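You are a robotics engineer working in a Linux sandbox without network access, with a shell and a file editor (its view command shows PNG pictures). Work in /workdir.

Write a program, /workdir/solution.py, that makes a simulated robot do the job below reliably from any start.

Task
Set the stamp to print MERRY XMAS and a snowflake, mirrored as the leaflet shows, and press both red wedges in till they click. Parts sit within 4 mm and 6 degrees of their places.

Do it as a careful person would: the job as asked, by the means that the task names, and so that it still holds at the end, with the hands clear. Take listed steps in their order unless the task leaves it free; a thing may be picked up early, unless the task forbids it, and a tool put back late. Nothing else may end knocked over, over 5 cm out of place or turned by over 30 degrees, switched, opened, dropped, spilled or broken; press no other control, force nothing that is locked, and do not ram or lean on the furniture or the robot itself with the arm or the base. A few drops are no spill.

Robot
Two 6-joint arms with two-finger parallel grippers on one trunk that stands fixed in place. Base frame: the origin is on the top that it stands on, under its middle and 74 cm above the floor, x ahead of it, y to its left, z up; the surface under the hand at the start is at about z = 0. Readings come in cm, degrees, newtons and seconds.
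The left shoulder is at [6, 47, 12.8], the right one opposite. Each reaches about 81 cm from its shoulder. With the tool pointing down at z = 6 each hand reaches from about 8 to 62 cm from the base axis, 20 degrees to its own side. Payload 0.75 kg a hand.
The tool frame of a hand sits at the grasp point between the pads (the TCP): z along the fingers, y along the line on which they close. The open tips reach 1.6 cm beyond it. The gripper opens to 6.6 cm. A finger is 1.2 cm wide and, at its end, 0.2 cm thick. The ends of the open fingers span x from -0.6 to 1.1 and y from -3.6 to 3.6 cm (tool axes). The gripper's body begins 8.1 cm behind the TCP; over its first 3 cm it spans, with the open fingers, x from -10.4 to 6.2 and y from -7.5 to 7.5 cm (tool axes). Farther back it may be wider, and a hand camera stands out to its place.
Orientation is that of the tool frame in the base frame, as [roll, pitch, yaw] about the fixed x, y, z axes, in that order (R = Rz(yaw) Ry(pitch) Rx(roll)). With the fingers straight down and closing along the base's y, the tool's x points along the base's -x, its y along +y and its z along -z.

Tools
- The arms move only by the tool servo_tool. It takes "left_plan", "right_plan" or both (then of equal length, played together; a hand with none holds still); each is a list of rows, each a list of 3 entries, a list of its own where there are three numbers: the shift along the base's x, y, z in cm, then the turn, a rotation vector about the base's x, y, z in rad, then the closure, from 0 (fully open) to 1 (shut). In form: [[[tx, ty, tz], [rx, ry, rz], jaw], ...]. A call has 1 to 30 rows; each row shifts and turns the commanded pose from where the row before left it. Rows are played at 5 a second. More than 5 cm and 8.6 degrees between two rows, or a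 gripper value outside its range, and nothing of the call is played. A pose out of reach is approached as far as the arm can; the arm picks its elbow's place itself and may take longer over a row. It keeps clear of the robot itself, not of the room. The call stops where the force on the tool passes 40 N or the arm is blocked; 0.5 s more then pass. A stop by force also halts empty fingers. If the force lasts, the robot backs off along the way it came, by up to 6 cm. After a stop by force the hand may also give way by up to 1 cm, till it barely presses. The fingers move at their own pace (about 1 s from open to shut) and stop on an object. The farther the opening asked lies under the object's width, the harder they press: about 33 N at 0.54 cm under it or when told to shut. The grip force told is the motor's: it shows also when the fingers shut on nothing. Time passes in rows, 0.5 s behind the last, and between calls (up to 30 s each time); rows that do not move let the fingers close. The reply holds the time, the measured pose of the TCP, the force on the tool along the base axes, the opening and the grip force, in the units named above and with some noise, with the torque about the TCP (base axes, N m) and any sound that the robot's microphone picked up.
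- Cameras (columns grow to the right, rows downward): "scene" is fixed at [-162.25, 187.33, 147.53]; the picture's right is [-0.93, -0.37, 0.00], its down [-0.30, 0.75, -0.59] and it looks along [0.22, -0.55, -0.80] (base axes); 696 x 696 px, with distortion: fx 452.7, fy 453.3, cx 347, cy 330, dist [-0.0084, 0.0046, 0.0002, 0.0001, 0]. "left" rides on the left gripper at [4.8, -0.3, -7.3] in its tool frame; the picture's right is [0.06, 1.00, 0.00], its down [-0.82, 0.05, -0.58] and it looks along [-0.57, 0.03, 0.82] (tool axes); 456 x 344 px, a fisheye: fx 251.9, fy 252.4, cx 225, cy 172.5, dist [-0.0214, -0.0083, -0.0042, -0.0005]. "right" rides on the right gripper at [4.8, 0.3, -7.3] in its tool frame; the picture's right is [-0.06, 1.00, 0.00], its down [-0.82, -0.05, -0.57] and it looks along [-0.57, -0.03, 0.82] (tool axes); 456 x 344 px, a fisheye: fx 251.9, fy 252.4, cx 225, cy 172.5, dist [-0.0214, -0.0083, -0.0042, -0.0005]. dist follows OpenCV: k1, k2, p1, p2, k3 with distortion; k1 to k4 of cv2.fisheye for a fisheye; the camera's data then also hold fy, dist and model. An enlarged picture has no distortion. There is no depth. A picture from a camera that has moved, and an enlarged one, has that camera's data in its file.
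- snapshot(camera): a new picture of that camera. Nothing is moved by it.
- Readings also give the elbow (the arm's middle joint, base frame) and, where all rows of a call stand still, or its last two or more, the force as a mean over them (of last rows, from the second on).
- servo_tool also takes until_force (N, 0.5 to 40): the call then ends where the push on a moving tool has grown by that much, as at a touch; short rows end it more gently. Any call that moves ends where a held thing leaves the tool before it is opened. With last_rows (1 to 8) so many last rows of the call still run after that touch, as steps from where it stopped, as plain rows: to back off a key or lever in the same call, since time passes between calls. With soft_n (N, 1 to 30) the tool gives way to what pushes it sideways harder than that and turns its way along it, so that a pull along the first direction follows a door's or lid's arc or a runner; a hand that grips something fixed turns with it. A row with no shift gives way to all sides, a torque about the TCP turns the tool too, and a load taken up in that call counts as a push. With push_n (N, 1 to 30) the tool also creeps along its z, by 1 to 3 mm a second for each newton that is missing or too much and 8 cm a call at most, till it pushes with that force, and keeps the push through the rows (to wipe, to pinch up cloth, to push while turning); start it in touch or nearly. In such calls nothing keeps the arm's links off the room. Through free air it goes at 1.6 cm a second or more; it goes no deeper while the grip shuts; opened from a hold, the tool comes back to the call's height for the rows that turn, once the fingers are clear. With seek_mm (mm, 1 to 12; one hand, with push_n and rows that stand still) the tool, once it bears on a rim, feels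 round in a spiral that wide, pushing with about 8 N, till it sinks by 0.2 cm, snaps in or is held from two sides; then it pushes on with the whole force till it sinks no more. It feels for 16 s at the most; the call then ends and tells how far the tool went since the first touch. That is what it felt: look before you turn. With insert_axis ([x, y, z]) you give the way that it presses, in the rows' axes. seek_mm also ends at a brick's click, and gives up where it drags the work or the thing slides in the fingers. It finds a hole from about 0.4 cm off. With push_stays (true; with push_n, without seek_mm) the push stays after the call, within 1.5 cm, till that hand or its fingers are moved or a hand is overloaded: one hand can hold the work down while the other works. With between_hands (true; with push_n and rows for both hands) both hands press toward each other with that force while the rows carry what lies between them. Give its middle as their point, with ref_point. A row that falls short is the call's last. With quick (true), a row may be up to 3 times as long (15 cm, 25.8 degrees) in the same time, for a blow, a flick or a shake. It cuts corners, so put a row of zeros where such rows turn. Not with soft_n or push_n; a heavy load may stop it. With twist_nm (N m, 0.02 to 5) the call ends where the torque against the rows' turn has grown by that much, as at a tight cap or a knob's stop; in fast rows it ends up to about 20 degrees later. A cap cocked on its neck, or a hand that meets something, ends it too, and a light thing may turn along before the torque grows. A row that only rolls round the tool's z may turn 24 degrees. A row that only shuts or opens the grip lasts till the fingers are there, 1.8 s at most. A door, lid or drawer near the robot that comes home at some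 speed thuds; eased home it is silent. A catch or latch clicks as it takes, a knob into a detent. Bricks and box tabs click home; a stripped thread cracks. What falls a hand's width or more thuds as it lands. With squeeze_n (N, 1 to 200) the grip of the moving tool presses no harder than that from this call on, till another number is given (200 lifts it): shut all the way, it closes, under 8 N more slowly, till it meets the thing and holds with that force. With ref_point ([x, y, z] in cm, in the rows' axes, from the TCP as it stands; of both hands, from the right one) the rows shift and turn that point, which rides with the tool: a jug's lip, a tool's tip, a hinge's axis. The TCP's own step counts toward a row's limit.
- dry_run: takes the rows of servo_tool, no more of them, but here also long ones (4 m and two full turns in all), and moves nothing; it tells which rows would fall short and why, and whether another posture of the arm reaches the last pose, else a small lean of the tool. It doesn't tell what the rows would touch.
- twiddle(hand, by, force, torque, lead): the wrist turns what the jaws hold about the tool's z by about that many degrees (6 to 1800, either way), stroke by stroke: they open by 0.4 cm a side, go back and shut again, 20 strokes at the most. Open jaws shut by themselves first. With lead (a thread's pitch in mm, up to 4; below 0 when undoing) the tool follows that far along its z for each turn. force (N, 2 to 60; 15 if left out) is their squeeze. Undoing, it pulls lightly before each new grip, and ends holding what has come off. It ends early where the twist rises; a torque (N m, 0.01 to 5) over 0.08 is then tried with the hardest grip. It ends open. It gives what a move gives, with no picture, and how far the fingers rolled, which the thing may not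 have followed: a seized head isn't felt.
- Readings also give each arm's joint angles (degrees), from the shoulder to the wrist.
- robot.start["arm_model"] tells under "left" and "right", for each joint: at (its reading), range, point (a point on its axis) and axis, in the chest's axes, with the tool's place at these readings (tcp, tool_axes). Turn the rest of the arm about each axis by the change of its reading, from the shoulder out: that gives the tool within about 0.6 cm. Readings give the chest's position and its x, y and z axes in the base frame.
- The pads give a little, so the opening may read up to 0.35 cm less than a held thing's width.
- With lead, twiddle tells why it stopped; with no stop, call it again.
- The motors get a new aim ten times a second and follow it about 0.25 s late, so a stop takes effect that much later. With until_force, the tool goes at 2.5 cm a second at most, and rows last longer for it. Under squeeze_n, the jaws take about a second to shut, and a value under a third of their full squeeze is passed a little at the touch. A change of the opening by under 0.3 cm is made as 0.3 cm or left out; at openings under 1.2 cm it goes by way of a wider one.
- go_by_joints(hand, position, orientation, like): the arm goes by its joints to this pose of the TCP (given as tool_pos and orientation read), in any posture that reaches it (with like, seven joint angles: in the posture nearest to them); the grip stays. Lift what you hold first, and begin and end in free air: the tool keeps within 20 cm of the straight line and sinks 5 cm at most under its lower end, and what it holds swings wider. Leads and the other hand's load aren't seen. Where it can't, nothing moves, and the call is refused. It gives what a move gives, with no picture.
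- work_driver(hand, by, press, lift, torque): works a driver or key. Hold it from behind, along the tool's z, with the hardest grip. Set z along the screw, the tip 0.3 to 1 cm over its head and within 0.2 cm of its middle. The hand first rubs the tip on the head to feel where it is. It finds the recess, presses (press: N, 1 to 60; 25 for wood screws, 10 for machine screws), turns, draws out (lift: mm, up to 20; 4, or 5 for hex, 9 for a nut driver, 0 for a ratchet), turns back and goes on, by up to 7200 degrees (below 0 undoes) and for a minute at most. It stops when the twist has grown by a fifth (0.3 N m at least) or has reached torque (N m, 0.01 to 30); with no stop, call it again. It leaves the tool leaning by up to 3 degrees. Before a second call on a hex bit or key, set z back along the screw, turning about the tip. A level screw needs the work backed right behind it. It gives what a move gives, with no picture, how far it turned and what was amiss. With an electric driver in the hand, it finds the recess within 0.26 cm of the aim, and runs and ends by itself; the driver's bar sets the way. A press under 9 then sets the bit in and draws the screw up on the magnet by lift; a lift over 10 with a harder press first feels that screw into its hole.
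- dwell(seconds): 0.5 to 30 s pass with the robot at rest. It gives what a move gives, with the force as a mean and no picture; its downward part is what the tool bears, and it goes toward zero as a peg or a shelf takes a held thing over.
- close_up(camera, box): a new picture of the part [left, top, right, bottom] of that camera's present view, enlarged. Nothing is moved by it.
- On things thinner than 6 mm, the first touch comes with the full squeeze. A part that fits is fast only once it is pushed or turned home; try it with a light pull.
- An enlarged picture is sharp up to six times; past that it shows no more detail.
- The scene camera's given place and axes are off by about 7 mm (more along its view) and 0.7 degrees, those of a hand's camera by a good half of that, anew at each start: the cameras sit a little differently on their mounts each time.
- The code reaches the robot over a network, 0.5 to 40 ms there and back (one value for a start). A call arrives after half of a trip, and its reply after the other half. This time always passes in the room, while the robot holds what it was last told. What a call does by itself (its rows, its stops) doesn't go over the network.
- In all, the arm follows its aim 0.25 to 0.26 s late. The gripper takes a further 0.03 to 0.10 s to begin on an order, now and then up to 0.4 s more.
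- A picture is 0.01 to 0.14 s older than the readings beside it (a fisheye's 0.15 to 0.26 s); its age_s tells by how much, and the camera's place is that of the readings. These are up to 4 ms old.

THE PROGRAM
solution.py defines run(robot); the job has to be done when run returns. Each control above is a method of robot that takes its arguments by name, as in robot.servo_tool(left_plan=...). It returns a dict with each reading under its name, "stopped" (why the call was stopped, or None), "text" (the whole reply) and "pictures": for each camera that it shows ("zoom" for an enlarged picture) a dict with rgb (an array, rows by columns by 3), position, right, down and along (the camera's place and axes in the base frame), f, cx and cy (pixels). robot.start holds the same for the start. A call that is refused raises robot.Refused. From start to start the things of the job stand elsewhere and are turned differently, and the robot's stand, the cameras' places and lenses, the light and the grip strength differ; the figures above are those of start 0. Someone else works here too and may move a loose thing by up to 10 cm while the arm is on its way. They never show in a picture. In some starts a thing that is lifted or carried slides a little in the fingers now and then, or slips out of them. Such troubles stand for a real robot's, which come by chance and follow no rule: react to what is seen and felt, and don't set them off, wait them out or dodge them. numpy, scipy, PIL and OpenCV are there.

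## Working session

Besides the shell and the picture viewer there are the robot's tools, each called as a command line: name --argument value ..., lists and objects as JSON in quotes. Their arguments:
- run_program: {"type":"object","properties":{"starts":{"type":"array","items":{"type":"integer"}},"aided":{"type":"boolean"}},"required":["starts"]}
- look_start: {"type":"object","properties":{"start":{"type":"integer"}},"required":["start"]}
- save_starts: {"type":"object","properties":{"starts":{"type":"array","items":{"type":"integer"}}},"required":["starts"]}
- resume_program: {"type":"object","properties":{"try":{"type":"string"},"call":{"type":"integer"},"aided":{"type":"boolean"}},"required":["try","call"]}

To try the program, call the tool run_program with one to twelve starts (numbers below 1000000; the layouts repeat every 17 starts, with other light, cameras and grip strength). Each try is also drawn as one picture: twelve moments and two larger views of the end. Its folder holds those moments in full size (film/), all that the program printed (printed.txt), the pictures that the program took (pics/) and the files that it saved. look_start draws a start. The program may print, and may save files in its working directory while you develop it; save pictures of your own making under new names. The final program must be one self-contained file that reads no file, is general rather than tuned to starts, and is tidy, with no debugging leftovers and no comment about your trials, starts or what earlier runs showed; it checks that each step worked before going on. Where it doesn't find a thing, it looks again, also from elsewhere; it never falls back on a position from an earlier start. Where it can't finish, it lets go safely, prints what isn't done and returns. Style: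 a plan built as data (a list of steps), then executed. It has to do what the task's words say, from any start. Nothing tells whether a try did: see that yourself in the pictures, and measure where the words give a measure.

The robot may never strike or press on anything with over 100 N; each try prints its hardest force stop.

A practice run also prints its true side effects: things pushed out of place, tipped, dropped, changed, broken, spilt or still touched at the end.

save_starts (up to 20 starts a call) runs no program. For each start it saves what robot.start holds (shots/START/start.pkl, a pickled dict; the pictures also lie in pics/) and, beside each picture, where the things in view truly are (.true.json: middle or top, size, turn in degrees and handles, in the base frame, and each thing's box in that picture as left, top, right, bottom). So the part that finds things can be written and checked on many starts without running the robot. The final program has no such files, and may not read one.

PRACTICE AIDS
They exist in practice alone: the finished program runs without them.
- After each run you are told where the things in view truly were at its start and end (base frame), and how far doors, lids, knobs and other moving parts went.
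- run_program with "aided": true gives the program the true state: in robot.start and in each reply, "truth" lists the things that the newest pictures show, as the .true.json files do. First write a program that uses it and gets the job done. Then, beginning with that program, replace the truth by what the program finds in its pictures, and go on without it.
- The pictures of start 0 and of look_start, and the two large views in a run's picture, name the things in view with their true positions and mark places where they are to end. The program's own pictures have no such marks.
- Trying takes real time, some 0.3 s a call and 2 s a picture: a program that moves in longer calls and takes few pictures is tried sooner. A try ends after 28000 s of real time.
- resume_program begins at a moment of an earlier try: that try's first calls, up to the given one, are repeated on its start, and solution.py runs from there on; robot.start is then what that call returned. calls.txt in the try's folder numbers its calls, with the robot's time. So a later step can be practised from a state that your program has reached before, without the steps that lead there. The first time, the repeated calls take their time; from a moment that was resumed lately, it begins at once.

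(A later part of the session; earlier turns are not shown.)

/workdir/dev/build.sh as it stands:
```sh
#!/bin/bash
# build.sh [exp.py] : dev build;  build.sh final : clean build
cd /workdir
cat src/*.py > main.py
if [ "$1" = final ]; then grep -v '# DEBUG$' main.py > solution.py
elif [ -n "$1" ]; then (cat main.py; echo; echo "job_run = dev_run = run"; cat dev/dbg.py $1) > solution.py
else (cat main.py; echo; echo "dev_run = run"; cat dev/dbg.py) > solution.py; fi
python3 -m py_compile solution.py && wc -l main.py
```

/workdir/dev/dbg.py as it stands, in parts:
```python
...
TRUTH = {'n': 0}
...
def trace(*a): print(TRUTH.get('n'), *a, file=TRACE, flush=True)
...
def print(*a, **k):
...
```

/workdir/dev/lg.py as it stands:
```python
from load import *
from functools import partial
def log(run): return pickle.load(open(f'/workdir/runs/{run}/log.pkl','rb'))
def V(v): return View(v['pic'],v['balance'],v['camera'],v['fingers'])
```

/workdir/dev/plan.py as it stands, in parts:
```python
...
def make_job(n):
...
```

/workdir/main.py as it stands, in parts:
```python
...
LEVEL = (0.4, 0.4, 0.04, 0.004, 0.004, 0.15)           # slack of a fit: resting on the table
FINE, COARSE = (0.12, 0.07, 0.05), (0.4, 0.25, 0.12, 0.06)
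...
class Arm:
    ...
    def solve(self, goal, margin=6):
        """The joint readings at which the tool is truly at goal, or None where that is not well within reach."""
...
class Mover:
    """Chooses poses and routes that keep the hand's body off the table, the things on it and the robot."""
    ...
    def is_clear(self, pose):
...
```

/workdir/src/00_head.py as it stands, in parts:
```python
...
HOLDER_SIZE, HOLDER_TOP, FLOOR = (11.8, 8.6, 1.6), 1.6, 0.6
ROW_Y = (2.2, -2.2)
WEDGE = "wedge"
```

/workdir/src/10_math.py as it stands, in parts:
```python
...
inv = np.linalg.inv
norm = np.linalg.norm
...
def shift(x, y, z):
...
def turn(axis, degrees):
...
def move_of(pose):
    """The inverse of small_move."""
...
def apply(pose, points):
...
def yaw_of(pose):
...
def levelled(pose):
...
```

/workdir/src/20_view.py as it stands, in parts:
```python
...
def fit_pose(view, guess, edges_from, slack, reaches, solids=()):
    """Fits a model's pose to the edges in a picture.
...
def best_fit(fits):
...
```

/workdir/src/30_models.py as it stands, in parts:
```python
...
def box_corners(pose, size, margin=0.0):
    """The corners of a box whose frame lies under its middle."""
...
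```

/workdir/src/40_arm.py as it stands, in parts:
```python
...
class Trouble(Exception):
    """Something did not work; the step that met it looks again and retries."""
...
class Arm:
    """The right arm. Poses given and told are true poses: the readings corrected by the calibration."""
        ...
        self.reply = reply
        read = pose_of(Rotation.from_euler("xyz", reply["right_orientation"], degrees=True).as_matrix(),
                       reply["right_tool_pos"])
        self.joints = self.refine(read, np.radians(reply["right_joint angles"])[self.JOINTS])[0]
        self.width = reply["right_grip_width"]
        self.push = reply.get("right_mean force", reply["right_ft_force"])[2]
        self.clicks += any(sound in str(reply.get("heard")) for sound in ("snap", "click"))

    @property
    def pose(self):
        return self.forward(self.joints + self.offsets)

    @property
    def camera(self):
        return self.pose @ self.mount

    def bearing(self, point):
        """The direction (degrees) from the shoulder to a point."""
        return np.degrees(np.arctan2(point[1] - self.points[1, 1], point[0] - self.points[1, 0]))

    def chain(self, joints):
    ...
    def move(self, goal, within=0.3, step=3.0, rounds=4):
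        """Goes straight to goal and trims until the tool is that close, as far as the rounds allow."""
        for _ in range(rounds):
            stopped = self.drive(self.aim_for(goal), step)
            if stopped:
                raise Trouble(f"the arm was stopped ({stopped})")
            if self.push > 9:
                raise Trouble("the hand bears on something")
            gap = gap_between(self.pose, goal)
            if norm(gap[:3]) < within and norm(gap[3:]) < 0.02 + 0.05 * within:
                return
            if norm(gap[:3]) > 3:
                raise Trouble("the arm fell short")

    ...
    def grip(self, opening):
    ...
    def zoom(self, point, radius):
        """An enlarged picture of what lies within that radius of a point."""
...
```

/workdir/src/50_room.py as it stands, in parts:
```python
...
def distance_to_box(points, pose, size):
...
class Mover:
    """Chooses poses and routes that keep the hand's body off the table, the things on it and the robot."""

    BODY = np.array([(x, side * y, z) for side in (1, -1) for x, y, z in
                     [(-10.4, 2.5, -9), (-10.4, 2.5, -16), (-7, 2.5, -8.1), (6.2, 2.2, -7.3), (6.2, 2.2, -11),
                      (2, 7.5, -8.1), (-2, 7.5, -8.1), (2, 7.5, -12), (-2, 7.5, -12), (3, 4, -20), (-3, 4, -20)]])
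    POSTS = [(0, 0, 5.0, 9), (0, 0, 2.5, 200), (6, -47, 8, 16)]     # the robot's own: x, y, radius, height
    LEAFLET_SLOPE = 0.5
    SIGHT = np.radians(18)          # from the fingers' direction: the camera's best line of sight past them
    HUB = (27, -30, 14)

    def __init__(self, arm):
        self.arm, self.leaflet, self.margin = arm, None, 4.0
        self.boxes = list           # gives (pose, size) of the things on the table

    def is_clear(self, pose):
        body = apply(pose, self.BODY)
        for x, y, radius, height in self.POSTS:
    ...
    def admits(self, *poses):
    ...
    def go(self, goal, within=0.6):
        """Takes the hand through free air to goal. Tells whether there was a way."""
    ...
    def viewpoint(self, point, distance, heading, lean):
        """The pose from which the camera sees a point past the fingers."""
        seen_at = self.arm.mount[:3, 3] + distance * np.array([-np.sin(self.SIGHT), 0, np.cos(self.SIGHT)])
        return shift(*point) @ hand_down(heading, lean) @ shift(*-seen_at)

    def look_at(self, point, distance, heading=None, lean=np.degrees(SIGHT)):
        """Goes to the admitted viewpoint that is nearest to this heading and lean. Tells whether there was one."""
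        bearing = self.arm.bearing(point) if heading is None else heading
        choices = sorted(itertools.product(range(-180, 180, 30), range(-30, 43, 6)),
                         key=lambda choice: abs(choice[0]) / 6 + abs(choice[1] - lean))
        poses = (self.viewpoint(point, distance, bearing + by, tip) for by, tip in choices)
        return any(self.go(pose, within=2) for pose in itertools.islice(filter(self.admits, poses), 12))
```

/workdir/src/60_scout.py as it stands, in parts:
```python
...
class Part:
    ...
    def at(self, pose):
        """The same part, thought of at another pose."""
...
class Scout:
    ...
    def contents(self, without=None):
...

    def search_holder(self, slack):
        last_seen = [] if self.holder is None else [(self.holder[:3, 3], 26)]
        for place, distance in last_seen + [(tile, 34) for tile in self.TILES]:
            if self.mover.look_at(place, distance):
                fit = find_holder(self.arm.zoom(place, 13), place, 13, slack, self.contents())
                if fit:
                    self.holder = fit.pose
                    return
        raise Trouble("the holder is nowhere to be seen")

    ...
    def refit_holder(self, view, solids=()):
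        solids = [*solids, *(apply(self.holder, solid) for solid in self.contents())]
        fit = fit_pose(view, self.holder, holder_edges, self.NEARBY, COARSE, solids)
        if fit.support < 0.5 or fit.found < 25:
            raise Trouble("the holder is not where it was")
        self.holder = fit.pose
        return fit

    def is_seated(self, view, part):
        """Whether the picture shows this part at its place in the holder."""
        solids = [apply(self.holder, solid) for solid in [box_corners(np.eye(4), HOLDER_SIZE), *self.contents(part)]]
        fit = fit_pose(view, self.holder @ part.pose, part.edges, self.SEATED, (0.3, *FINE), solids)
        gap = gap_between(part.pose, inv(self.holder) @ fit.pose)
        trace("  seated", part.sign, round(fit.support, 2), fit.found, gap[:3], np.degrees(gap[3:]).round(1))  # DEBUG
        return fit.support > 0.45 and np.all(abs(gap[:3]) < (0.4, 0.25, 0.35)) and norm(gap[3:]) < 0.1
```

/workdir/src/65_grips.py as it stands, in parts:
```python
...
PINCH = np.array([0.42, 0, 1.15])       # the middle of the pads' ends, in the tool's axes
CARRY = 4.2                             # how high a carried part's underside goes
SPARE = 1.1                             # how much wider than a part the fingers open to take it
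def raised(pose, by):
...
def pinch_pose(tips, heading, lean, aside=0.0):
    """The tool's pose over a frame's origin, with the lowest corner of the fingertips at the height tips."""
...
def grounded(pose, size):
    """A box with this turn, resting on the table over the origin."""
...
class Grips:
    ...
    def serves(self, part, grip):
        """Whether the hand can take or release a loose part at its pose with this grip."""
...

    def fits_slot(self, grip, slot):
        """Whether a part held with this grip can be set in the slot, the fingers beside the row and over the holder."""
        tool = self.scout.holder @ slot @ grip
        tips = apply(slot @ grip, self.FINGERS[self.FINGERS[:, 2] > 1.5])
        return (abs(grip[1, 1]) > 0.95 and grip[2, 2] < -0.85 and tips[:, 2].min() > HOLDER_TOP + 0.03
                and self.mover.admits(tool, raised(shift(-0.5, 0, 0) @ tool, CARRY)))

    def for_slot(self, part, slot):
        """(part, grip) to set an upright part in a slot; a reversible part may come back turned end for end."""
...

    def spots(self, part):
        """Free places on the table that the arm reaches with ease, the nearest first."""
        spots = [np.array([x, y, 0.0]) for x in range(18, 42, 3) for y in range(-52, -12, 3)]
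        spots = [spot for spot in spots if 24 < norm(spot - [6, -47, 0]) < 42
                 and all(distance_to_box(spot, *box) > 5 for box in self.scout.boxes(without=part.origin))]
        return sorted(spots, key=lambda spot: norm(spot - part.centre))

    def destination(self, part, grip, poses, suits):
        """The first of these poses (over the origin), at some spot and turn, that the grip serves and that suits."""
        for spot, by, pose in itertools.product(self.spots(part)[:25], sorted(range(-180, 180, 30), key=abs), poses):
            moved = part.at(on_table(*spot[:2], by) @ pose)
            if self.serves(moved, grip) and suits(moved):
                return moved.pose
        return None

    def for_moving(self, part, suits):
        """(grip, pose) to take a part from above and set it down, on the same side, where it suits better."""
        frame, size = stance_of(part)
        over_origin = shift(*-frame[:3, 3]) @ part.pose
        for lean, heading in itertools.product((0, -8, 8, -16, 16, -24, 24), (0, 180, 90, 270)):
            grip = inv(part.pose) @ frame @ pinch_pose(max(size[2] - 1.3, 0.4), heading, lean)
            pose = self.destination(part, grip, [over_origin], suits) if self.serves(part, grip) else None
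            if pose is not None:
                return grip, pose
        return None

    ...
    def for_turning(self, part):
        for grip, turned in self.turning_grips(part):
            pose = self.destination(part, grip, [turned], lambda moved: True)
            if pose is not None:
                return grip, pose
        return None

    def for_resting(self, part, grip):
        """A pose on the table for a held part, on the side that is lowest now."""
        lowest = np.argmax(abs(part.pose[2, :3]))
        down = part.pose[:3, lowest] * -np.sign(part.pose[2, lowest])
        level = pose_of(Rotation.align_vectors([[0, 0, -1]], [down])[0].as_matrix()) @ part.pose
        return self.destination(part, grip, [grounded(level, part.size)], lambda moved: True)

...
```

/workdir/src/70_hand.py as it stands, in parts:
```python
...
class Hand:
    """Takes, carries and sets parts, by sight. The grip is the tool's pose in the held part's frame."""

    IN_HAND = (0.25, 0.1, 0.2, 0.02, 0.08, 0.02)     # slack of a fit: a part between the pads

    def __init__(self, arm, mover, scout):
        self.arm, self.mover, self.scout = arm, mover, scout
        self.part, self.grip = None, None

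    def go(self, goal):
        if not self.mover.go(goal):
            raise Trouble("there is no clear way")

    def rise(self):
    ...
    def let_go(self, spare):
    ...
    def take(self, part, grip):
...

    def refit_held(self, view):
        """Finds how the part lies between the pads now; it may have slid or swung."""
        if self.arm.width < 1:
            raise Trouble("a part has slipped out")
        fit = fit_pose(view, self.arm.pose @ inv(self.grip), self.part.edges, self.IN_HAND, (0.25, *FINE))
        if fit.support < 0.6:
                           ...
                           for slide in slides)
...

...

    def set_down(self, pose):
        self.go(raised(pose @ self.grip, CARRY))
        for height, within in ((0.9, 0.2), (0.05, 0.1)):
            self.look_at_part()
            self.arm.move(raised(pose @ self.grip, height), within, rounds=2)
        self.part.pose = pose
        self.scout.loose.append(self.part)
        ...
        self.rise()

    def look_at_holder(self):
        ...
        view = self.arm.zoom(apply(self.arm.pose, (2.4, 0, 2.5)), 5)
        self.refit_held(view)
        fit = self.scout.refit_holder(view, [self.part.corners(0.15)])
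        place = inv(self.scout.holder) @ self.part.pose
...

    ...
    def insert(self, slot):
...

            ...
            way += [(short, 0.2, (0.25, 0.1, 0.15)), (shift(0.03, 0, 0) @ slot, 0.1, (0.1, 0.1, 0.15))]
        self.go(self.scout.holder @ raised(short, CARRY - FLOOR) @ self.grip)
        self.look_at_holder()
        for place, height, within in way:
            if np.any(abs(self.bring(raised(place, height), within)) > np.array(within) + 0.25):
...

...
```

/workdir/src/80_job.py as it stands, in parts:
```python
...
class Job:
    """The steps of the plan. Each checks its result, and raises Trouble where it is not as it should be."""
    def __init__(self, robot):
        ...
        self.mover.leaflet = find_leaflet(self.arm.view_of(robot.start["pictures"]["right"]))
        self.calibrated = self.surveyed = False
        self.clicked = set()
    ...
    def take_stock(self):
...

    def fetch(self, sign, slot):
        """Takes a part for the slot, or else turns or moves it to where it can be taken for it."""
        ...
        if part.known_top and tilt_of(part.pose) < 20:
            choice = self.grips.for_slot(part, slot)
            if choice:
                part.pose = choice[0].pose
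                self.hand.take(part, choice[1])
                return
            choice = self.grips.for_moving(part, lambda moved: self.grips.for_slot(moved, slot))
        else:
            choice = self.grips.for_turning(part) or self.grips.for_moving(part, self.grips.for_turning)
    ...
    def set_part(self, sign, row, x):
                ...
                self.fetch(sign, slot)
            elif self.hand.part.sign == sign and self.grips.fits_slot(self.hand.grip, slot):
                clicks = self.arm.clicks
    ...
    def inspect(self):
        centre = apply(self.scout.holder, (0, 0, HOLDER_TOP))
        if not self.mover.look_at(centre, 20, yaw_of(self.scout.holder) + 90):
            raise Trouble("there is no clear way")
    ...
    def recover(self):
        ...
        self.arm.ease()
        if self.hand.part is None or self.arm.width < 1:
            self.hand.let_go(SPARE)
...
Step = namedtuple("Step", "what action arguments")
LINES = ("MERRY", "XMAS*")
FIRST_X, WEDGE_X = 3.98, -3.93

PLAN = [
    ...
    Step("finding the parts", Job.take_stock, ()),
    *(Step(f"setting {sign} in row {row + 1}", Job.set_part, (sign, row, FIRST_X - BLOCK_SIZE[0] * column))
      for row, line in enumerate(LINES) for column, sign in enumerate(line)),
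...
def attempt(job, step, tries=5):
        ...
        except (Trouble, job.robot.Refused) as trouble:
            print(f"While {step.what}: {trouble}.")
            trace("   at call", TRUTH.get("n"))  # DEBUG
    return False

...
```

```bash
cd /workdir && python3 - <<'E'
def sub(f, a, b, n=1):
    s=open(f).read(); assert a in s, (f,a); open(f,'w').write(s.replace(a,b,n))
f='src/00_head.py'
sub(f,'''WEDGE = "wedge"
''','''WEDGE = "wedge"
LINES = ("MERRY", "XMAS*")          # as the holder's rows print them; * is the snowflake
FIRST_X, WEDGE_X = 3.98, -3.93      # where along a row its first block and its wedge sit
''')
f='src/80_job.py'
sub(f,'''LINES = ("MERRY", "XMAS*")
FIRST_X, WEDGE_X = 3.98, -3.93
''','')
f='src/40_arm.py'
sub(f,"self.push > 9:","self.push > 12:")
sub(f,'''    def bearing(self, point):''','''    @property
    def holds(self):
        return self.closure == 1 and self.width > 1

    def bearing(self, point):''')
f='src/50_room.py'
sub(f,"POSTS = [(0, 0, 5.0, 9), (0, 0, 2.5, 200), (6, -47, 8, 16)]","POSTS = [(0, 0, 6.0, 9), (0, 0, 3.5, 200), (6, -47, 8, 16)]")
sub(f,'''    SIGHT = np.radians(18)          # from the fingers' direction: the camera's best line of sight past them
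''','')
sub(f,'''        seen_at = self.arm.mount[:3, 3] + distance * np.array([-np.sin(self.SIGHT), 0, np.cos(self.SIGHT)])
''','''        sight = np.radians(9 if self.arm.holds else 18)
        seen_at = self.arm.mount[:3, 3] + distance * np.array([-np.sin(sight), 0, np.cos(sight)])
''')
sub(f,"lean=np.degrees(SIGHT)):","lean=18):")
sub(f,'''        bearing = self.arm.bearing(point) if heading is None else heading
''','''        if self.arm.closure and not self.arm.holds:
            self.arm.grip(Arm.OPEN)
        bearing = self.arm.bearing(point) if heading is None else heading
''')
f='src/60_scout.py'
sub(f,"[(self.holder[:3, 3], 26)]","[self.holder[:3, 3]]")
sub(f,'''        for place, distance in last_seen + [(tile, 34) for tile in self.TILES]:
            if self.mover.look_at(place, distance):
''','''        for by, place in itertools.product((0, 90), last_seen + self.TILES):
            if self.mover.look_at(place, 34, self.arm.bearing(place) + by):
''')
sub(f,'''    def search_holder(self, slack):''','''    def holder_solids(self, without=None):
        """The holder and the parts in it, as solids that hide what lies behind them."""
        return [apply(self.holder, solid) for solid in [box_corners(np.eye(4), HOLDER_SIZE), *self.contents(without)]]

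    def search_holder(self, slack):''')
sub(f,'''        solids = [*solids, *(apply(self.holder, solid) for solid in self.contents())]
        fit = fit_pose(view, self.holder, holder_edges, self.NEARBY, COARSE, solids)
''','''        fit = fit_pose(view, self.holder, holder_edges, self.NEARBY, COARSE, [*solids, *self.holder_solids()[1:]])
''')
sub(f,'''        solids = [apply(self.holder, solid) for solid in [box_corners(np.eye(4), HOLDER_SIZE), *self.contents(part)]]
        fit = fit_pose(view, self.holder @ part.pose, part.edges, self.SEATED, (0.3, *FINE), solids)
''','''        fit = fit_pose(view, self.holder @ part.pose, part.edges, self.SEATED, (0.3, *FINE), self.holder_solids(part))
''')

f='src/70_hand.py'
s=open(f).read()
a=s.index('    def refit_held(self, view):'); b=s.index('    def set_down(self, pose):')
s=s[:a]+'''    def find_held(self, view, solids=()):
        """Finds how the part lies between the pads now; it may have slid or swung."""
        def fit_from(slide):
            return fit_pose(view, self.arm.pose @ slide @ inv(self.grip), self.part.edges, self.IN_HAND, (0.25, *FINE), solids)

        if not self.arm.holds:
            raise Trouble("a part has slipped out")
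        fit = fit_from(np.eye(4))
        if fit.support < 0.7:
            fit = best_fit(fit_from(shift(*PINCH + (x, 0, z)) @ turn("y", swing) @ shift(*-PINCH))
                           for x in (-0.4, 0, 0.4) for z in (0, 0.4, 0.8) for swing in (-30, -15, 0, 15, 30))
            trace("  slid?", round(fit.support, 2), fit.found)  # DEBUG
        change = move_of(self.grip @ inv(self.arm.pose) @ fit.pose)  # DEBUG
        trace("  held", round(fit.support, 2), fit.found, "ch", change[:3], np.degrees(change[3:]).round(1))  # DEBUG
        if fit.support < 0.45:
            raise Trouble("a part has slid in the fingers")
        self.part.pose, self.grip = fit.pose, inv(fit.pose) @ self.arm.pose

    def check_held(self, view, solids):
        """Keeps the known grip as long as the picture bears it out."""
        self.part.pose, top = self.arm.pose @ inv(self.grip), (0, 0, self.part.size[2])
        fit = fit_pose(view, self.part.pose, self.part.edges, self.FIRM, FINE, solids)
        trace("  firm", round(fit.support, 2), fit.found, round(norm(apply(fit.pose, top) - apply(self.part.pose, top)), 3))  # DEBUG
        if fit.support < 0.55 or norm(apply(fit.pose, top) - apply(self.part.pose, top)) > 0.06:
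            self.find_held(view, solids)

    def look_at_part(self):
        self.find_held(self.arm.zoom(apply(self.arm.pose, PINCH), 3), self.scout.holder_solids())

'''+s[b:]
s=s.replace('''        self.refit_held(view)
''','''        self.check_held(view, self.scout.holder_solids())
''')
s=s.replace('''        for height, within in ((0.9, 0.2), (0.05, 0.1)):
            self.look_at_part()
            self.arm.move(raised(pose @ self.grip, height), within, rounds=2)
''','''        for height, rounds in ((0.9, 3), (0.05, 1)):
            self.look_at_part()
            self.arm.move(raised(pose @ self.grip, height), 0.2, rounds=rounds)
''')
s=s.replace('''slack of a fit: a part between the pads
''','''slack of a fit: a part between the pads
    FIRM = (0.03, 0.03, 0.02, 0.005, 0.005, 0.005)   # slack of a fit: a part that has stayed put between them
''')
s=s.replace('''        self.go(self.scout.holder @ raised(short, CARRY - FLOOR) @ self.grip)
''','''        self.go(self.scout.holder @ raised(short, CARRY - FLOOR) @ self.grip)
        self.look_at_part()
''')
s=s.rstrip('\n')+'''

    def drag_holder(self, grip, goal):
        """Takes the empty holder by the rib between its grooves and slides it to goal."""
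        self.go(self.scout.holder @ raised(grip, CARRY))
        self.arm.grip(3.7)
        for height in (1.7, 0):
            self.scout.refit_holder(self.arm.zoom(self.scout.holder[:3, 3], 7))
            self.arm.move(self.scout.holder @ raised(grip, height), within=0.15)
        self.arm.grip(0)
        if not self.arm.holds:
            raise Trouble("the fingers missed the holder")
        self.arm.move(raised(goal @ grip, 0.1), step=0.6, rounds=1)
        self.let_go(SPARE)
        self.rise()


'''
open(f,'w').write(s)

f='src/65_grips.py'
s=open(f).read()
a=s.index('    def fits_slot(self'); b=s.index('    def spots(self')
s=s[:a]+'''    def fits_slot(self, grip, slot, holder):
        """Whether a part held with this grip can be set in the slot, the fingers beside the row and over the holder."""
        tips = apply(slot @ grip, self.FINGERS[self.FINGERS[:, 2] > 1.5])
        return (abs(grip[1, 1]) > 0.95 and grip[2, 2] < -0.85 and tips[:, 2].min() > HOLDER_TOP + 0.03
                and self.mover.admits(holder @ slot @ grip, holder @ shift(-0.5, 0, CARRY) @ slot @ grip))

    def slot_grips(self, slot, holder):
        grips = [pinch_pose(1.32, heading, lean, aside=-0.2) for lean in (0, -8, 8, -16, 16) for heading in (0, 180)]
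        return [grip for grip in grips if self.fits_slot(grip, slot, holder)]

    def first_serving(self, grips, part):
        """(pose, grip) with the first of these grips that serves; a reversible part may count as turned end for end."""
        poses = [part.pose] + [part.pose @ turn("z", 180)] * part.reversible
        return next(((pose, grip) for grip in grips for pose in poses if self.serves(part.at(pose), grip)), None)

    def access_to(self, holder):
        """How many grips there are for the corner slot that has the fewest."""
        return min(len(self.slot_grips(shift(x, y, FLOOR), holder)) for x in (FIRST_X, WEDGE_X) for y in ROW_Y)

    def for_dragging(self):
        """(grip, pose) to slide the holder a little, to where its slots are easier to reach; None if there is no need."""
        holder = levelled(self.scout.holder)
        access = self.access_to(holder)
        if access >= 3:
            return None
        poses = [shift(3.8 * np.cos(way), 3.8 * np.sin(way), 0) @ holder @ turn("z", by)
                 for by in (0, -18, 18) for way in np.radians(range(0, 360, 30))]
        poses = [pose for pose in poses
                 if all(distance_to_box(part.centre, pose, HOLDER_SIZE) > 2.5 for part in self.scout.loose)]
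        grips = [pinch_pose(0.85, heading, lean, aside) for lean in (0, -12, 12) for aside in (0, -2, 2) for heading in (0, 180)]
        ranked = sorted(((self.access_to(pose), pose) for pose in poses), key=lambda choice: -choice[0])
        return next(((grip, pose) for better, pose in ranked if better > access for grip in grips
                     if self.mover.admits(holder @ raised(grip, CARRY), holder @ grip, pose @ grip)), None)

'''+s[b:]
s=s.replace("self.spots(part)[:25]","self.spots(part)[:24:2]")
s=s.replace('''    def destination(self, part, grip, poses, suits):
        """The first of these poses (over the origin), at some spot and turn, that the grip serves and that suits."""
        for spot, by, pose in itertools.product(self.spots(part)[:24:2], sorted(range(-180, 180, 30), key=abs), poses):
''','''    def destination(self, part, grip, pose, suits=bool):
        """This pose (over the origin) at the first spot and turn that the grip serves and that suits."""
        for spot, by in itertools.product(self.spots(part)[:24:2], sorted(range(-180, 180, 30), key=abs)):
''')
s=s.replace("[over_origin], suits)","over_origin, suits)").replace("[turned], lambda moved: True)","turned)").replace("[grounded(level, part.size)], lambda moved: True)","grounded(level, part.size))")
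open(f,'w').write(s)

f='src/80_job.py'
sub(f,'''            choice = self.grips.for_slot(part, slot)
            if choice:
                part.pose = choice[0].pose
                self.hand.take(part, choice[1])
                return
            choice = self.grips.for_moving(part, lambda moved: self.grips.for_slot(moved, slot))
''','''            grips = self.grips.slot_grips(slot, self.scout.holder)
            choice = self.grips.first_serving(grips, part)
            if choice:
                part.pose = choice[0]
                self.hand.take(part, choice[1])
                return
            choice = grips and self.grips.for_moving(part, partial(self.grips.first_serving, grips))
''')
sub(f,"self.grips.fits_slot(self.hand.grip, slot):","self.grips.fits_slot(self.hand.grip, slot, self.scout.holder):")
sub(f,'''    def fetch(self, sign, slot):''','''    def free_holder(self):
        """Slides the holder a few centimetres, once at most, where the hand has too little room over it."""
        self.take_stock()
        choice = None if self.dragged else self.grips.for_dragging()
        if choice:
            self.dragged = True
            trace("drag", choice[1][:2, 3] - self.scout.holder[:2, 3], yaw_of(choice[1]) - yaw_of(self.scout.holder))  # DEBUG
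            self.hand.drag_holder(*choice)
            self.scout.search_holder(LEVEL)

    def fetch(self, sign, slot):''')
sub(f,"self.calibrated = self.surveyed = False","self.calibrated = self.surveyed = self.dragged = False")
sub(f,'''    *(Step(f"setting {sign}''','''    Step("making room over the holder", Job.free_holder, ()),
    *(Step(f"setting {sign}''')
sub(f,'''        if self.hand.part is None or self.arm.width < 1:''','''        if self.hand.part is None or not self.arm.holds:''')
sub(f,'''        if not self.mover.look_at(centre, 20, yaw_of(self.scout.holder) + 90):''','''        if not self.mover.look_at(centre, 28):''')
sub(f,'''            print(f"While {step.what}: {trouble}.")
            trace("   at call", TRUTH.get("n"))  # DEBUG
''','''            print(f"While {step.what}: {trouble}.")
            print("   at call", TRUTH.get("n"))  # DEBUG
''')
E
cd dev; python3 - <<'E'
from plan import *
for n in range(17):
    j=make_job(n); H=j.scout.holder; out=[]
    for e in (-3,0,3):
        W=shift(6,-47,0)@turn('z',e)@shift(-6,47,0); j.scout.holder=W@H
        t=time.time(); a=j.grips.access_to(j.scout.holder); d=j.grips.for_dragging()
        out.append((a, d and (j.grips.access_to(d[1]), (d[1][:2,3]-j.scout.holder[:2,3]).round(1).tolist(), round(yaw_of(inv(j.scout.holder)@d[1])), round(time.time()-t))))
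    print(n,H[:2,3],round(yaw_of(H)),len(j.scout.loose),out)
E
```

```text
0 [ 18.3 -33.8] -12 12 [(0, (10, [3.3, 1.9], -18, 1)), (0, (10, [0.0, 3.8], 0, 1)), (0, (10, [0.0, 3.8], 0, 1))]
1 [ 38.  -21.6] 1 12 [(9, None), (10, None), (10, None)]
2 [ 33.9 -16.8] 164 12 [(10, None), (10, None), (10, None)]
3 [ 29.5 -21.5] -94 12 [(10, None), (10, None), (10, None)]
4 [ 39.2 -19.7] -74 12 [(10, None), (10, None), (10, None)]
5 [ 39.8 -23.3] -77 12 [(10, None), (10, None), (10, None)]
6 [20.1 -9.2] -112 12 [(5, None), (5, None), (5, None)]
7 [ 27.1 -35.1] 101 12 [(10, None), (10, None), (10, None)]
8 [ 31.6 -17.9] -120 12 [(5, None), (5, None), (5, None)]
9 [ 34.  -23.7] 179 10 [(10, None), (10, None), (10, None)]
10 [ 30.9 -24.3] -85 11 [(10, None), (10, None), (10, None)]
11 [ 30.6 -16.5] 84 12 [(10, None), (10, None), (10, None)]
12 [ 32.2 -37. ] -97 12 [(10, None), (10, None), (10, None)]
13 [ 32.5 -33.6] 60 12 [(10, None), (10, None), (10, None)]
14 [ 28.6 -26.2] 100 11 [(10, None), (10, None), (10, None)]
15 [12.8 -6.7] 85 11 [(5, None), (0, (10, [3.8, 0.0], 18, 2)), (0, (6, [1.9, -3.3], 18, 1))]
16 [ 10.3 -19.9] 179 11 [(10, None), (10, None), (10, None)]
```

```bash
cd /workdir
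cd dev; python3 - <<'E'
from plan import *
j=make_job(0)
print([len(j.grips.slot_grips(shift(x,y,FLOOR),j.scout.holder)) for y in ROW_Y for x in (3.98,0.78,-2.42,-3.93)])
for heading in (0,180):
    for lean in (0,-16,16):
        slot=shift(-3.93,-2.2,FLOOR); grip=pinch_pose(1.32,heading,lean,aside=-0.2); tool=j.scout.holder@slot@grip
        q=j.arm.solve(tool); b=apply(tool,Mover.BODY); d=norm(b[:,:2]-(6,-47),axis=1)
        print(heading,lean,'clear',j.mover.is_clear(tool),'q',None if q is None else np.degrees(q).round(),'dmin',d.min().round(1),b[d.argmin()])
E
cd ..; dev/build.sh
```

```text
[10, 10, 10, 10, 9, 5, 1, 0]
0 0 clear False q [ 55. -29. 157.   0.  52.  67.] dmin 6.8 [ 10.7  -42.1   11.62]
0 -16 clear False q [ 79. -31. 159. -20.  53. 103.] dmin 5.8 [  7.21 -41.36  14.71]
0 16 clear False q [ 37. -20. 153.  14.  59.  41.] dmin 8.5 [ 13.25 -42.64  11.83]
180 0 clear False q [  58.  -30.  157.   -0.   52. -110.] dmin 6.4 [  9.88 -41.93  11.62]
180 -16 clear False q [  39.  -21.  153.   15.   59. -137.] dmin 7.9 [ 12.46 -42.48  12.06]
180 16 clear False q [ 83. -30. 159. -20.  54. -73.] dmin 5.8 [  7.47 -41.42  10.73]
1479 main.py
```

run_program --starts '[0,1,6,15]' --aided true

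```text
start 0: the program ran to its end; ended at 793 s after 792 calls; force stops 1, the hardest at 40 N; side effects: none; picture: runs/016_start0/film.png
truly, at the start (base frame, cm): type holder middle [18.3, -33.8, 0.8], turned -12.0 degrees; letter m block middle [39.5, -6.2, 1.3], turned 153.0 degrees; letter e block middle [36.5, -27.0, 1.3], turned 42.0 degrees; letter r block middle [41.6, -21.0, 1.3], turned 64.0 degrees; letter r block middle [28.0, -26.9, 1.3], turned -83.0 degrees; letter y block middle [25.6, -11.9, 1.3], turned 2.0 degrees; letter x block middle [12.1, -10.0, 1.3], turned 98.0 degrees; letter m block middle [24.4, -22.5, 1.3], turned 136.0 degrees; letter a block middle [28.6, -21.5, 1.3], turned -16.0 degrees; letter s block middle [35.7, -19.7, 1.3], turned 29.0 degrees; snowflake block middle [23.2, -50.4, 1.3], turned 142.0 degrees; red wedge middle [23.4, -42.6, 0.7], turned 118.0 degrees; red wedge middle [46.9, -18.3, 0.7], turned 160.0 degrees; thick rainbow tag middle [40.5, 49.3, 2.3], turned -90.0 degrees; rainbow trimmings board middle [34.0, 46.0, 1.1], turned -90.0 degrees; sample card middle [43.5, 27.5, 0.5], turned -90.0 degrees
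truly, at the end (base frame, cm): type holder middle [18.3, -33.2, 0.8], turned -13.0 degrees; letter m block middle [20.1, -35.9, 1.9], turned -12.0 degrees; letter e block middle [21.2, -31.6, 1.9], turned -13.0 degrees; letter r block middle [18.1, -30.9, 1.9], turned -13.0 degrees; letter r block middle [19.6, -31.3, 1.9], turned -13.0 degrees; letter y block middle [16.5, -30.6, 1.9], turned -13.0 degrees; letter x block middle [21.7, -36.3, 1.9], turned -13.0 degrees; letter m block middle [22.7, -32.0, 1.9], turned -13.0 degrees; letter a block middle [18.4, -35.5, 1.9], turned -13.0 degrees; snowflake block middle [23.2, -50.4, 1.3], turned 142.0 degrees; red wedge middle [23.4, -42.6, 0.7], turned 118.0 degrees; red wedge middle [46.9, -18.3, 0.7], turned 160.0 degrees; thick rainbow tag middle [40.5, 49.3, 2.3], turned -90.0 degrees; rainbow trimmings board middle [34.0, 46.0, 1.1], turned -90.0 degrees; sample card middle [43.5, 27.5, 0.5], turned -90.0 degrees; joy tag leaflet middle [62.6, 27.5, 13.3], turned -90.0 degrees
While making room over the holder: the arm was stopped (stopped in row 7 (right hand): the force on the tool passed its limit at 40 N (the readings are from after the stop); the commanded pose is now the measured one).
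   at call 102
While setting A in row 2: the hand bears on something.
   at call 409
While setting A in row 2: the hand bears on something.
   at call 428
While setting S in row 2: a part is not where it was.
   at call 562
While setting S in row 2: a part is not where it was.
   at call 676
While setting S in row 2: the part is nowhere to be seen.
   at call 716
While setting S in row 2: the part is nowhere to be seen.
   at call 753
While setting S in row 2: the part is nowhere to be seen.
   at call 790
Not done: setting S in row 2; setting * in row 2; setting the wedge in row 1; pressing the wedge in row 1 till it clicks; setting the wedge in row 2; pressing the wedge in row 2 till it clicks; checking the stamp.
time 792.7 calls 792 pics 264 cpu 35

start 1: the program ran to its end; ended at 972 s after 832 calls; force stops 1, the hardest at 40 N; side effects: none; picture: runs/016_start1/film.png
truly, at the start (base frame, cm): type holder middle [38.0, -21.6, 0.8], turned 1.0 degrees; letter m block middle [24.6, -9.4, 1.3], turned -174.0 degrees; letter e block middle [32.1, -13.2, 1.3], turned -124.0 degrees; letter r block middle [27.5, -2.5, 1.3], turned -5.0 degrees; letter r block middle [24.1, -23.6, 1.3], turned -174.0 degrees; letter y block middle [29.5, -54.3, 1.3], turned 107.0 degrees; letter x block middle [26.3, -30.0, 1.3], turned -68.0 degrees; letter m block middle [25.2, -34.2, 1.3], turned -68.0 degrees; letter a block middle [35.4, -40.4, 1.3], turned -159.0 degrees; letter s block middle [44.5, -4.5, 1.3], turned -74.0 degrees; snowflake block middle [35.9, -35.4, 1.3], turned -66.0 degrees; red wedge middle [40.6, -30.6, 0.7], turned 28.0 degrees; red wedge middle [18.4, -33.6, 0.7], turned 105.0 degrees; thick rainbow tag middle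 [40.5, 49.3, 2.3], turned -90.0 degrees; rainbow trimmings board middle [34.0, 46.0, 1.1], turned -90.0 degrees; sample card middle [43.5, 27.5, 0.5], turned -90.0 degrees
truly, at the end (base frame, cm): type holder middle [37.9, -21.7, 0.8], turned 2.0 degrees; letter m block middle [40.4, -23.8, 1.9], turned 2.0 degrees; letter e block middle [40.2, -19.4, 1.9], turned 2.0 degrees; letter r block middle [37.0, -19.5, 1.9], turned 2.0 degrees; letter r block middle [38.6, -19.5, 1.9], turned 2.0 degrees; letter y block middle [35.4, -19.6, 1.9], turned 2.0 degrees; letter x block middle [42.0, -23.8, 1.9], turned -178.0 degrees; letter m block middle [41.8, -19.4, 1.9], turned 2.0 degrees; letter a block middle [38.8, -23.9, 1.9], turned 2.0 degrees; letter s block middle [37.2, -23.9, 1.9], turned -178.0 degrees; snowflake block middle [35.7, -24.0, 1.9], turned -178.0 degrees; red wedge middle [34.0, -24.0, 1.6], turned 0.0 degrees; red wedge middle [33.8, -19.7, 1.7], turned 2.0 degrees; thick rainbow tag middle [40.5, 49.3, 2.3], turned -90.0 degrees; rainbow trimmings board middle [34.0, 46.0, 1.1], turned -90.0 degrees; sample card middle [43.5, 27.5, 0.5], turned -90.0 degrees
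While pressing the wedge in row 1 till it clicks: the wedge does not click.
   at call 566
While pressing the wedge in row 1 till it clicks: the wedge does not click.
   at call 595
While pressing the wedge in row 1 till it clicks: the wedge does not click.
   at call 624
While pressing the wedge in row 1 till it clicks: the wedge does not click.
   at call 651
While pressing the wedge in row 2 till it clicks: the wedge does not click.
   at call 801
The stamp is set and locked.
time 971.5 calls 832 pics 245 cpu 27

start 6: the program ran to its end; ended at 526 s after 492 calls; force stops 0; side effects: none; picture: runs/016_start6/film.png
truly, at the start (base frame, cm): type holder middle [20.1, -9.2, 0.8], turned -112.0 degrees; letter m block middle [32.1, -22.6, 1.3], turned -8.0 degrees; letter e block middle [46.8, -28.8, 1.3], turned -20.0 degrees; letter r block middle [38.3, -22.9, 1.3], turned -100.0 degrees; letter r block middle [41.3, -42.2, 1.3], turned -44.0 degrees; letter y block middle [21.7, -19.9, 1.3], turned -86.0 degrees; letter x block middle [44.6, -12.5, 1.3], turned 18.0 degrees; letter m block middle [41.6, -31.8, 1.3], turned 126.0 degrees; letter a block middle [27.1, -26.4, 1.3], turned 105.0 degrees; letter s block middle [30.8, -18.7, 1.3], turned -20.0 degrees; snowflake block middle [32.1, -40.5, 1.3], turned -32.0 degrees; red wedge middle [47.7, -24.5, 0.7], turned 140.0 degrees; red wedge middle [33.5, -1.0, 0.7], turned 134.0 degrees; gold joy topper middle [25.5, 9.0, 2.5], turned -90.0 degrees; thick burgundy tag middle [40.5, 5.7, 2.3], turned -90.0 degrees; burgundy trimmings board middle [34.0, 9.0, 1.1], turned -90.0 degrees
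truly, at the end (base frame, cm): type holder middle [20.1, -9.4, 0.8], turned -113.0 degrees; letter m block middle [20.6, -13.9, 1.9], turned -113.0 degrees; letter e block middle [21.2, -12.4, 1.9], turned -113.0 degrees; letter r block middle [21.8, -11.0, 1.9], turned -113.0 degrees; letter r block middle [22.4, -9.5, 1.9], turned -113.0 degrees; letter y block middle [23.0, -8.0, 1.9], turned -113.0 degrees; letter x block middle [16.5, -12.2, 1.9], turned -113.0 degrees; letter m block middle [17.1, -10.7, 1.9], turned -113.0 degrees; letter a block middle [17.7, -9.3, 1.9], turned -113.0 degrees; letter s block middle [18.3, -7.7, 1.9], turned 68.0 degrees; snowflake block middle [17.4, -24.7, 1.3], turned 112.0 degrees; red wedge middle [47.7, -24.5, 0.7], turned 140.0 degrees; red wedge middle [33.5, -1.0, 0.7], turned 134.0 degrees; rainbow trimmings board middle [34.0, 46.0, 1.1], turned -90.0 degrees; thick rainbow tag middle [40.5, 49.3, 2.3], turned -90.0 degrees; sample card middle [43.5, 27.5, 0.5], turned -90.0 degrees
While setting * in row 2: the holder is not where it was.
   at call 403
While setting * in row 2: the holder is not where it was.
   at call 414
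While setting * in row 2: the holder is not where it was.
   at call 426
While setting * in row 2: the holder is not where it was.
   at call 434
While setting * in row 2: the holder is not where it was.
   at call 443
Not done: setting * in row 2; setting the wedge in row 1; pressing the wedge in row 1 till it clicks; setting the wedge in row 2; pressing the wedge in row 2 till it clicks; checking the stamp.
time 526.4 calls 492 pics 182 cpu 22

start 15: the program ran to its end; ended at 634 s after 606 calls; force stops 0; side effects: none; picture: runs/016_start15/film.png
truly, at the start (base frame, cm): type holder middle [12.8, -6.7, 0.8], turned 85.0 degrees; letter m block middle [32.9, -4.9, 1.3], turned -9.0 degrees; letter e block middle [32.5, -13.8, 1.3], turned 151.0 degrees; letter r block middle [42.2, -17.6, 1.3], turned 30.0 degrees; letter y block middle [29.0, -22.9, 1.3], turned -63.0 degrees; letter x block middle [37.2, -18.0, 1.3], turned -67.0 degrees; letter m block middle [21.9, -24.3, 1.3], turned 162.0 degrees; letter a block middle [39.1, -32.8, 1.3], turned 82.0 degrees; letter s block middle [34.5, -28.7, 1.3], turned -106.0 degrees; snowflake block middle [34.0, -42.1, 1.3], turned -142.0 degrees; red wedge middle [46.6, -13.0, 0.7], turned -45.0 degrees; red wedge middle [27.1, -35.1, 0.7], turned -124.0 degrees; thick rainbow tag middle [40.5, 49.3, 2.3], turned -90.0 degrees; rainbow trimmings board middle [34.0, 46.0, 1.1], turned -90.0 degrees; sample card middle [43.5, 27.5, 0.5], turned -90.0 degrees; joy tag leaflet middle [62.6, 27.5, 13.3], turned -90.0 degrees
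truly, at the end (base frame, cm): type holder middle [15.3, -6.7, 0.8], turned 104.0 degrees; letter r block middle [13.3, -8.1, 1.9], turned 105.0 degrees; letter y block middle [13.7, -9.6, 1.9], turned 105.0 degrees; letter s block middle [17.6, -7.0, 1.9], turned -76.0 degrees; snowflake block middle [18.0, -8.5, 1.9], turned -76.0 degrees; red wedge middle [46.6, -13.0, 0.7], turned -45.0 degrees; red wedge middle [27.1, -35.1, 0.7], turned -124.0 degrees; thick rainbow tag middle [40.5, 49.3, 2.3], turned -90.0 degrees; rainbow trimmings board middle [34.0, 46.0, 1.1], turned -90.0 degrees; sample card middle [43.5, 27.5, 0.5], turned -90.0 degrees; joy tag leaflet middle [62.6, 27.5, 13.3], turned -90.0 degrees; stamp leaflet middle [61.4, -22.5, 13.3], turned -91.0 degrees; thick burgundy tag middle [40.5, 5.7, 2.3], turned -90.0 degrees; gold jewel middle [38.5, 13.0, 2.5], turned -90.0 degrees; gold jewel middle [44.0, 13.0, 2.5], turned -90.0 degrees; gold jewel middle [33.0, 13.0, 2.5], turned -90.0 degrees
While setting the wedge in row 1: a wedge is not where it was.
   at call 428
While setting the wedge in row 1: a wedge is not where it was.
   at call 473
While setting the wedge in row 1: a wedge is not where it was.
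   at call 516
While setting the wedge in row 1: a wedge is not where it was.
   at call 559
While setting the wedge in row 1: a wedge is not where it was.
   at call 604
Not done: setting the wedge in row 1; pressing the wedge in row 1 till it clicks; setting the wedge in row 2; pressing the wedge in row 2 till it clicks; checking the stamp.
time 634.4 calls 606 pics 216 cpu 27
```

```bash
cd /workdir
awk '$1>=528 && $1<=566' runs/016_start1/trace.txt | cut -c1-140 | grep -v firm; echo ...; awk '$1>=652 && $1<=690' runs/016_start1/trace.txt | grep press | cut -c1-100; echo ...;  awk '$1>=760 && $1<=830' runs/016_start1/trace.txt | grep -v -e firm -e seated | cut -c1-140
```

```text
528    press [1.23, -1.09, 9.23] [ 0.01 -0.02 -0.13] 0
529    press [1.28, -1.06, 13.51] [ 0.01 -0.02 -0.18] 0
530    press [1.56, -0.35, 17.16] [ 0.01  0.03 -0.16] 0
531    press [3.55, 1.08, 19.78] [ 0.01  0.03 -0.17] 0
532    press [3.57, 1.25, 23.67] [-0.01  0.04 -0.2 ] 0
533    press [5.25, 2.52, 27.31] [-0.02  0.04 -0.21] 0
534    press [5.14, 1.98, 28.74] [-0.03  0.01 -0.25] 0
535    press [5.65, 4.08, 31.39] [-0.05  0.02 -0.32] 0
536    press [6.42, 4.42, 33.54] [-0.08  0.   -0.41] 0
540   seated wedge 1.0 46 [-0.1   0.02  0.03] [-0.3 -0.3  0.6]
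553    press [0.54, 0.15, -0.95] [0.   0.02 0.01] 0
554    press [1.22, 1.06, 0.49] [ 0.01  0.04 -0.  ] 0
555    press [0.7, 0.95, 1.35] [-0.09 -0.05 -0.08] 0
556    press [1.56, 1.65, 6.34] [-0.2  -0.17 -0.23] 0
557    press [1.92, 2.09, 11.02] [-0.23 -0.18 -0.26] 0
558    press [0.79, 1.67, 12.79] [-0.27 -0.18 -0.24] 0
559    press [2.11, 2.57, 16.49] [-0.33 -0.21 -0.28] 0
560    press [2.2, 2.98, 19.17] [-0.35 -0.21 -0.31] 0
561    press [2.65, 3.39, 24.72] [-0.37 -0.19 -0.33] 0
562    press [4.18, 5.57, 27.25] [-0.39 -0.19 -0.34] 0
563    press [4.09, 5.23, 31.5] [-0.4  -0.19 -0.35] 0
564    press [6.1, 7.32, 35.97] [-0.42 -0.17 -0.37] 0
...
665    press [1.07, 1.35, 6.52] [-0.08 -0.04 -0.19] 0
666    press [1.26, 1.7, 10.68] [-0.09 -0.04 -0.2 ] 0
667    press [1.19, 1.63, 12.97] [-0.12 -0.04 -0.21] 0
668    press [1.82, 2.37, 16.94] [-0.18 -0.05 -0.28] 0
669    press [1.84, 3.65, 17.84] [-0.23 -0.05 -0.3 ] 0
670    press [4.12, 4.63, 24.35] [-0.2  -0.04 -0.34] 0
671    press [4.69, 6.1, 27.14] [-0.19 -0.04 -0.35] 0
672    press [7.09, 6.79, 30.89] [-0.19 -0.03 -0.35] 0
673    press [7.35, 8.7, 33.82] [-0.27 -0.03 -0.42] 1
...
761      H 0.99 87 [0.01 0.02 0.03] | at [-4.29 -2.21  2.11] [ 0.1  0.4 -0.2] F [-0.29, 0.32, 1.35]
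763      H 0.89 87 [0.01 0.02 0.03] | at [-3.93 -2.13  1.82] [-0.2 -0.2 -0. ] F [-2.87, -1.91, -0.09]
765   slid? 1.0 15
765   held 1.0 15 ch [0.19 0.01 0.26] [ -0.1 -11.7  -0.1]
765      H 0.97 85 [0.02 0.02 0.04] | at [-3.69 -2.22  1.21] [ -0.1 -12.1   0.1] F [0.13, 1.12, 1.69]
767   slid? 0.55 23
767   held 0.55 23 ch [-0.26  0.08  0.1 ] [-0.1  1.1 -0.1]
767      H 0.96 77 [0.01 0.02 0.04] | at [-4.12 -2.1   1.04] [-0.3  0.8 -0.2] F [-3.79, -2.6, 5.16]
768    press [-2.46, -1.78, 6.49] [ 0.01  0.01 -0.  ] 1
769    press [-0.28, 0.28, 9.61] [ 0.03  0.01 -0.07] 1
770    press [0.33, -0.18, 13.53] [ 0.03  0.01 -0.09] 1
771    press [1.82, 0.54, 18.29] [ 0.02  0.01 -0.1 ] 1
772    press [1.68, 1.72, 21.91] [ 0.02  0.01 -0.11] 1
773    press [1.4, 1.12, 23.35] [ 0.02  0.02 -0.11] 1
774    press [2.01, 1.17, 26.82] [ 0.    0.03 -0.15] 1
775    press [2.27, 2.52, 28.38] [-0.03  0.03 -0.17] 1
776    press [3.93, 3.71, 30.46] [-0.06  0.03 -0.22] 1
777    press [5.41, 4.6, 31.26] [-0.09  0.03 -0.35] 1
778    press [4.66, 5.26, 33.54] [-0.12  0.02 -0.39] 1
791    press [0.09, -0.05, 3.05] [-0.24 -0.06 -0.2 ] 1
792    press [0.16, 0.08, 8.56] [-0.27 -0.07 -0.24] 1
793    press [0.81, 1.25, 12.29] [-0.34 -0.04 -0.27] 1
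794    press [1.44, 1.77, 15.46] [-0.39 -0.06 -0.31] 1
795    press [2.48, 2.16, 19.54] [-0.41 -0.06 -0.36] 1
796    press [3.2, 3.14, 21.7] [-0.45 -0.07 -0.38] 1
797    press [3.2, 3.65, 24.94] [-0.46 -0.07 -0.39] 1
798    press [4.77, 4.87, 29.23] [-0.46 -0.07 -0.4 ] 1
799    press [5.43, 5.65, 34.6] [-0.46 -0.05 -0.39] 1
818    press [-0.48, -0.77, 0.9] [ 0.1   0.04 -0.07] 1
819    press [-0.46, 0.37, 3.82] [ 0.06 -0.01 -0.21] 1
820    press [0.16, 0.68, 7.87] [ 0.04  0.01 -0.23] 1
821    press [0.77, 1.39, 12.91] [ 0.03  0.02 -0.25] 1
822    press [1.65, 1.97, 15.65] [ 0.02  0.02 -0.26] 1
823    press [2.66, 3.31, 19.63] [-0.02  0.02 -0.28] 1
824    press [3.48, 3.18, 21.71] [ 0.04  0.   -0.36] 2
```

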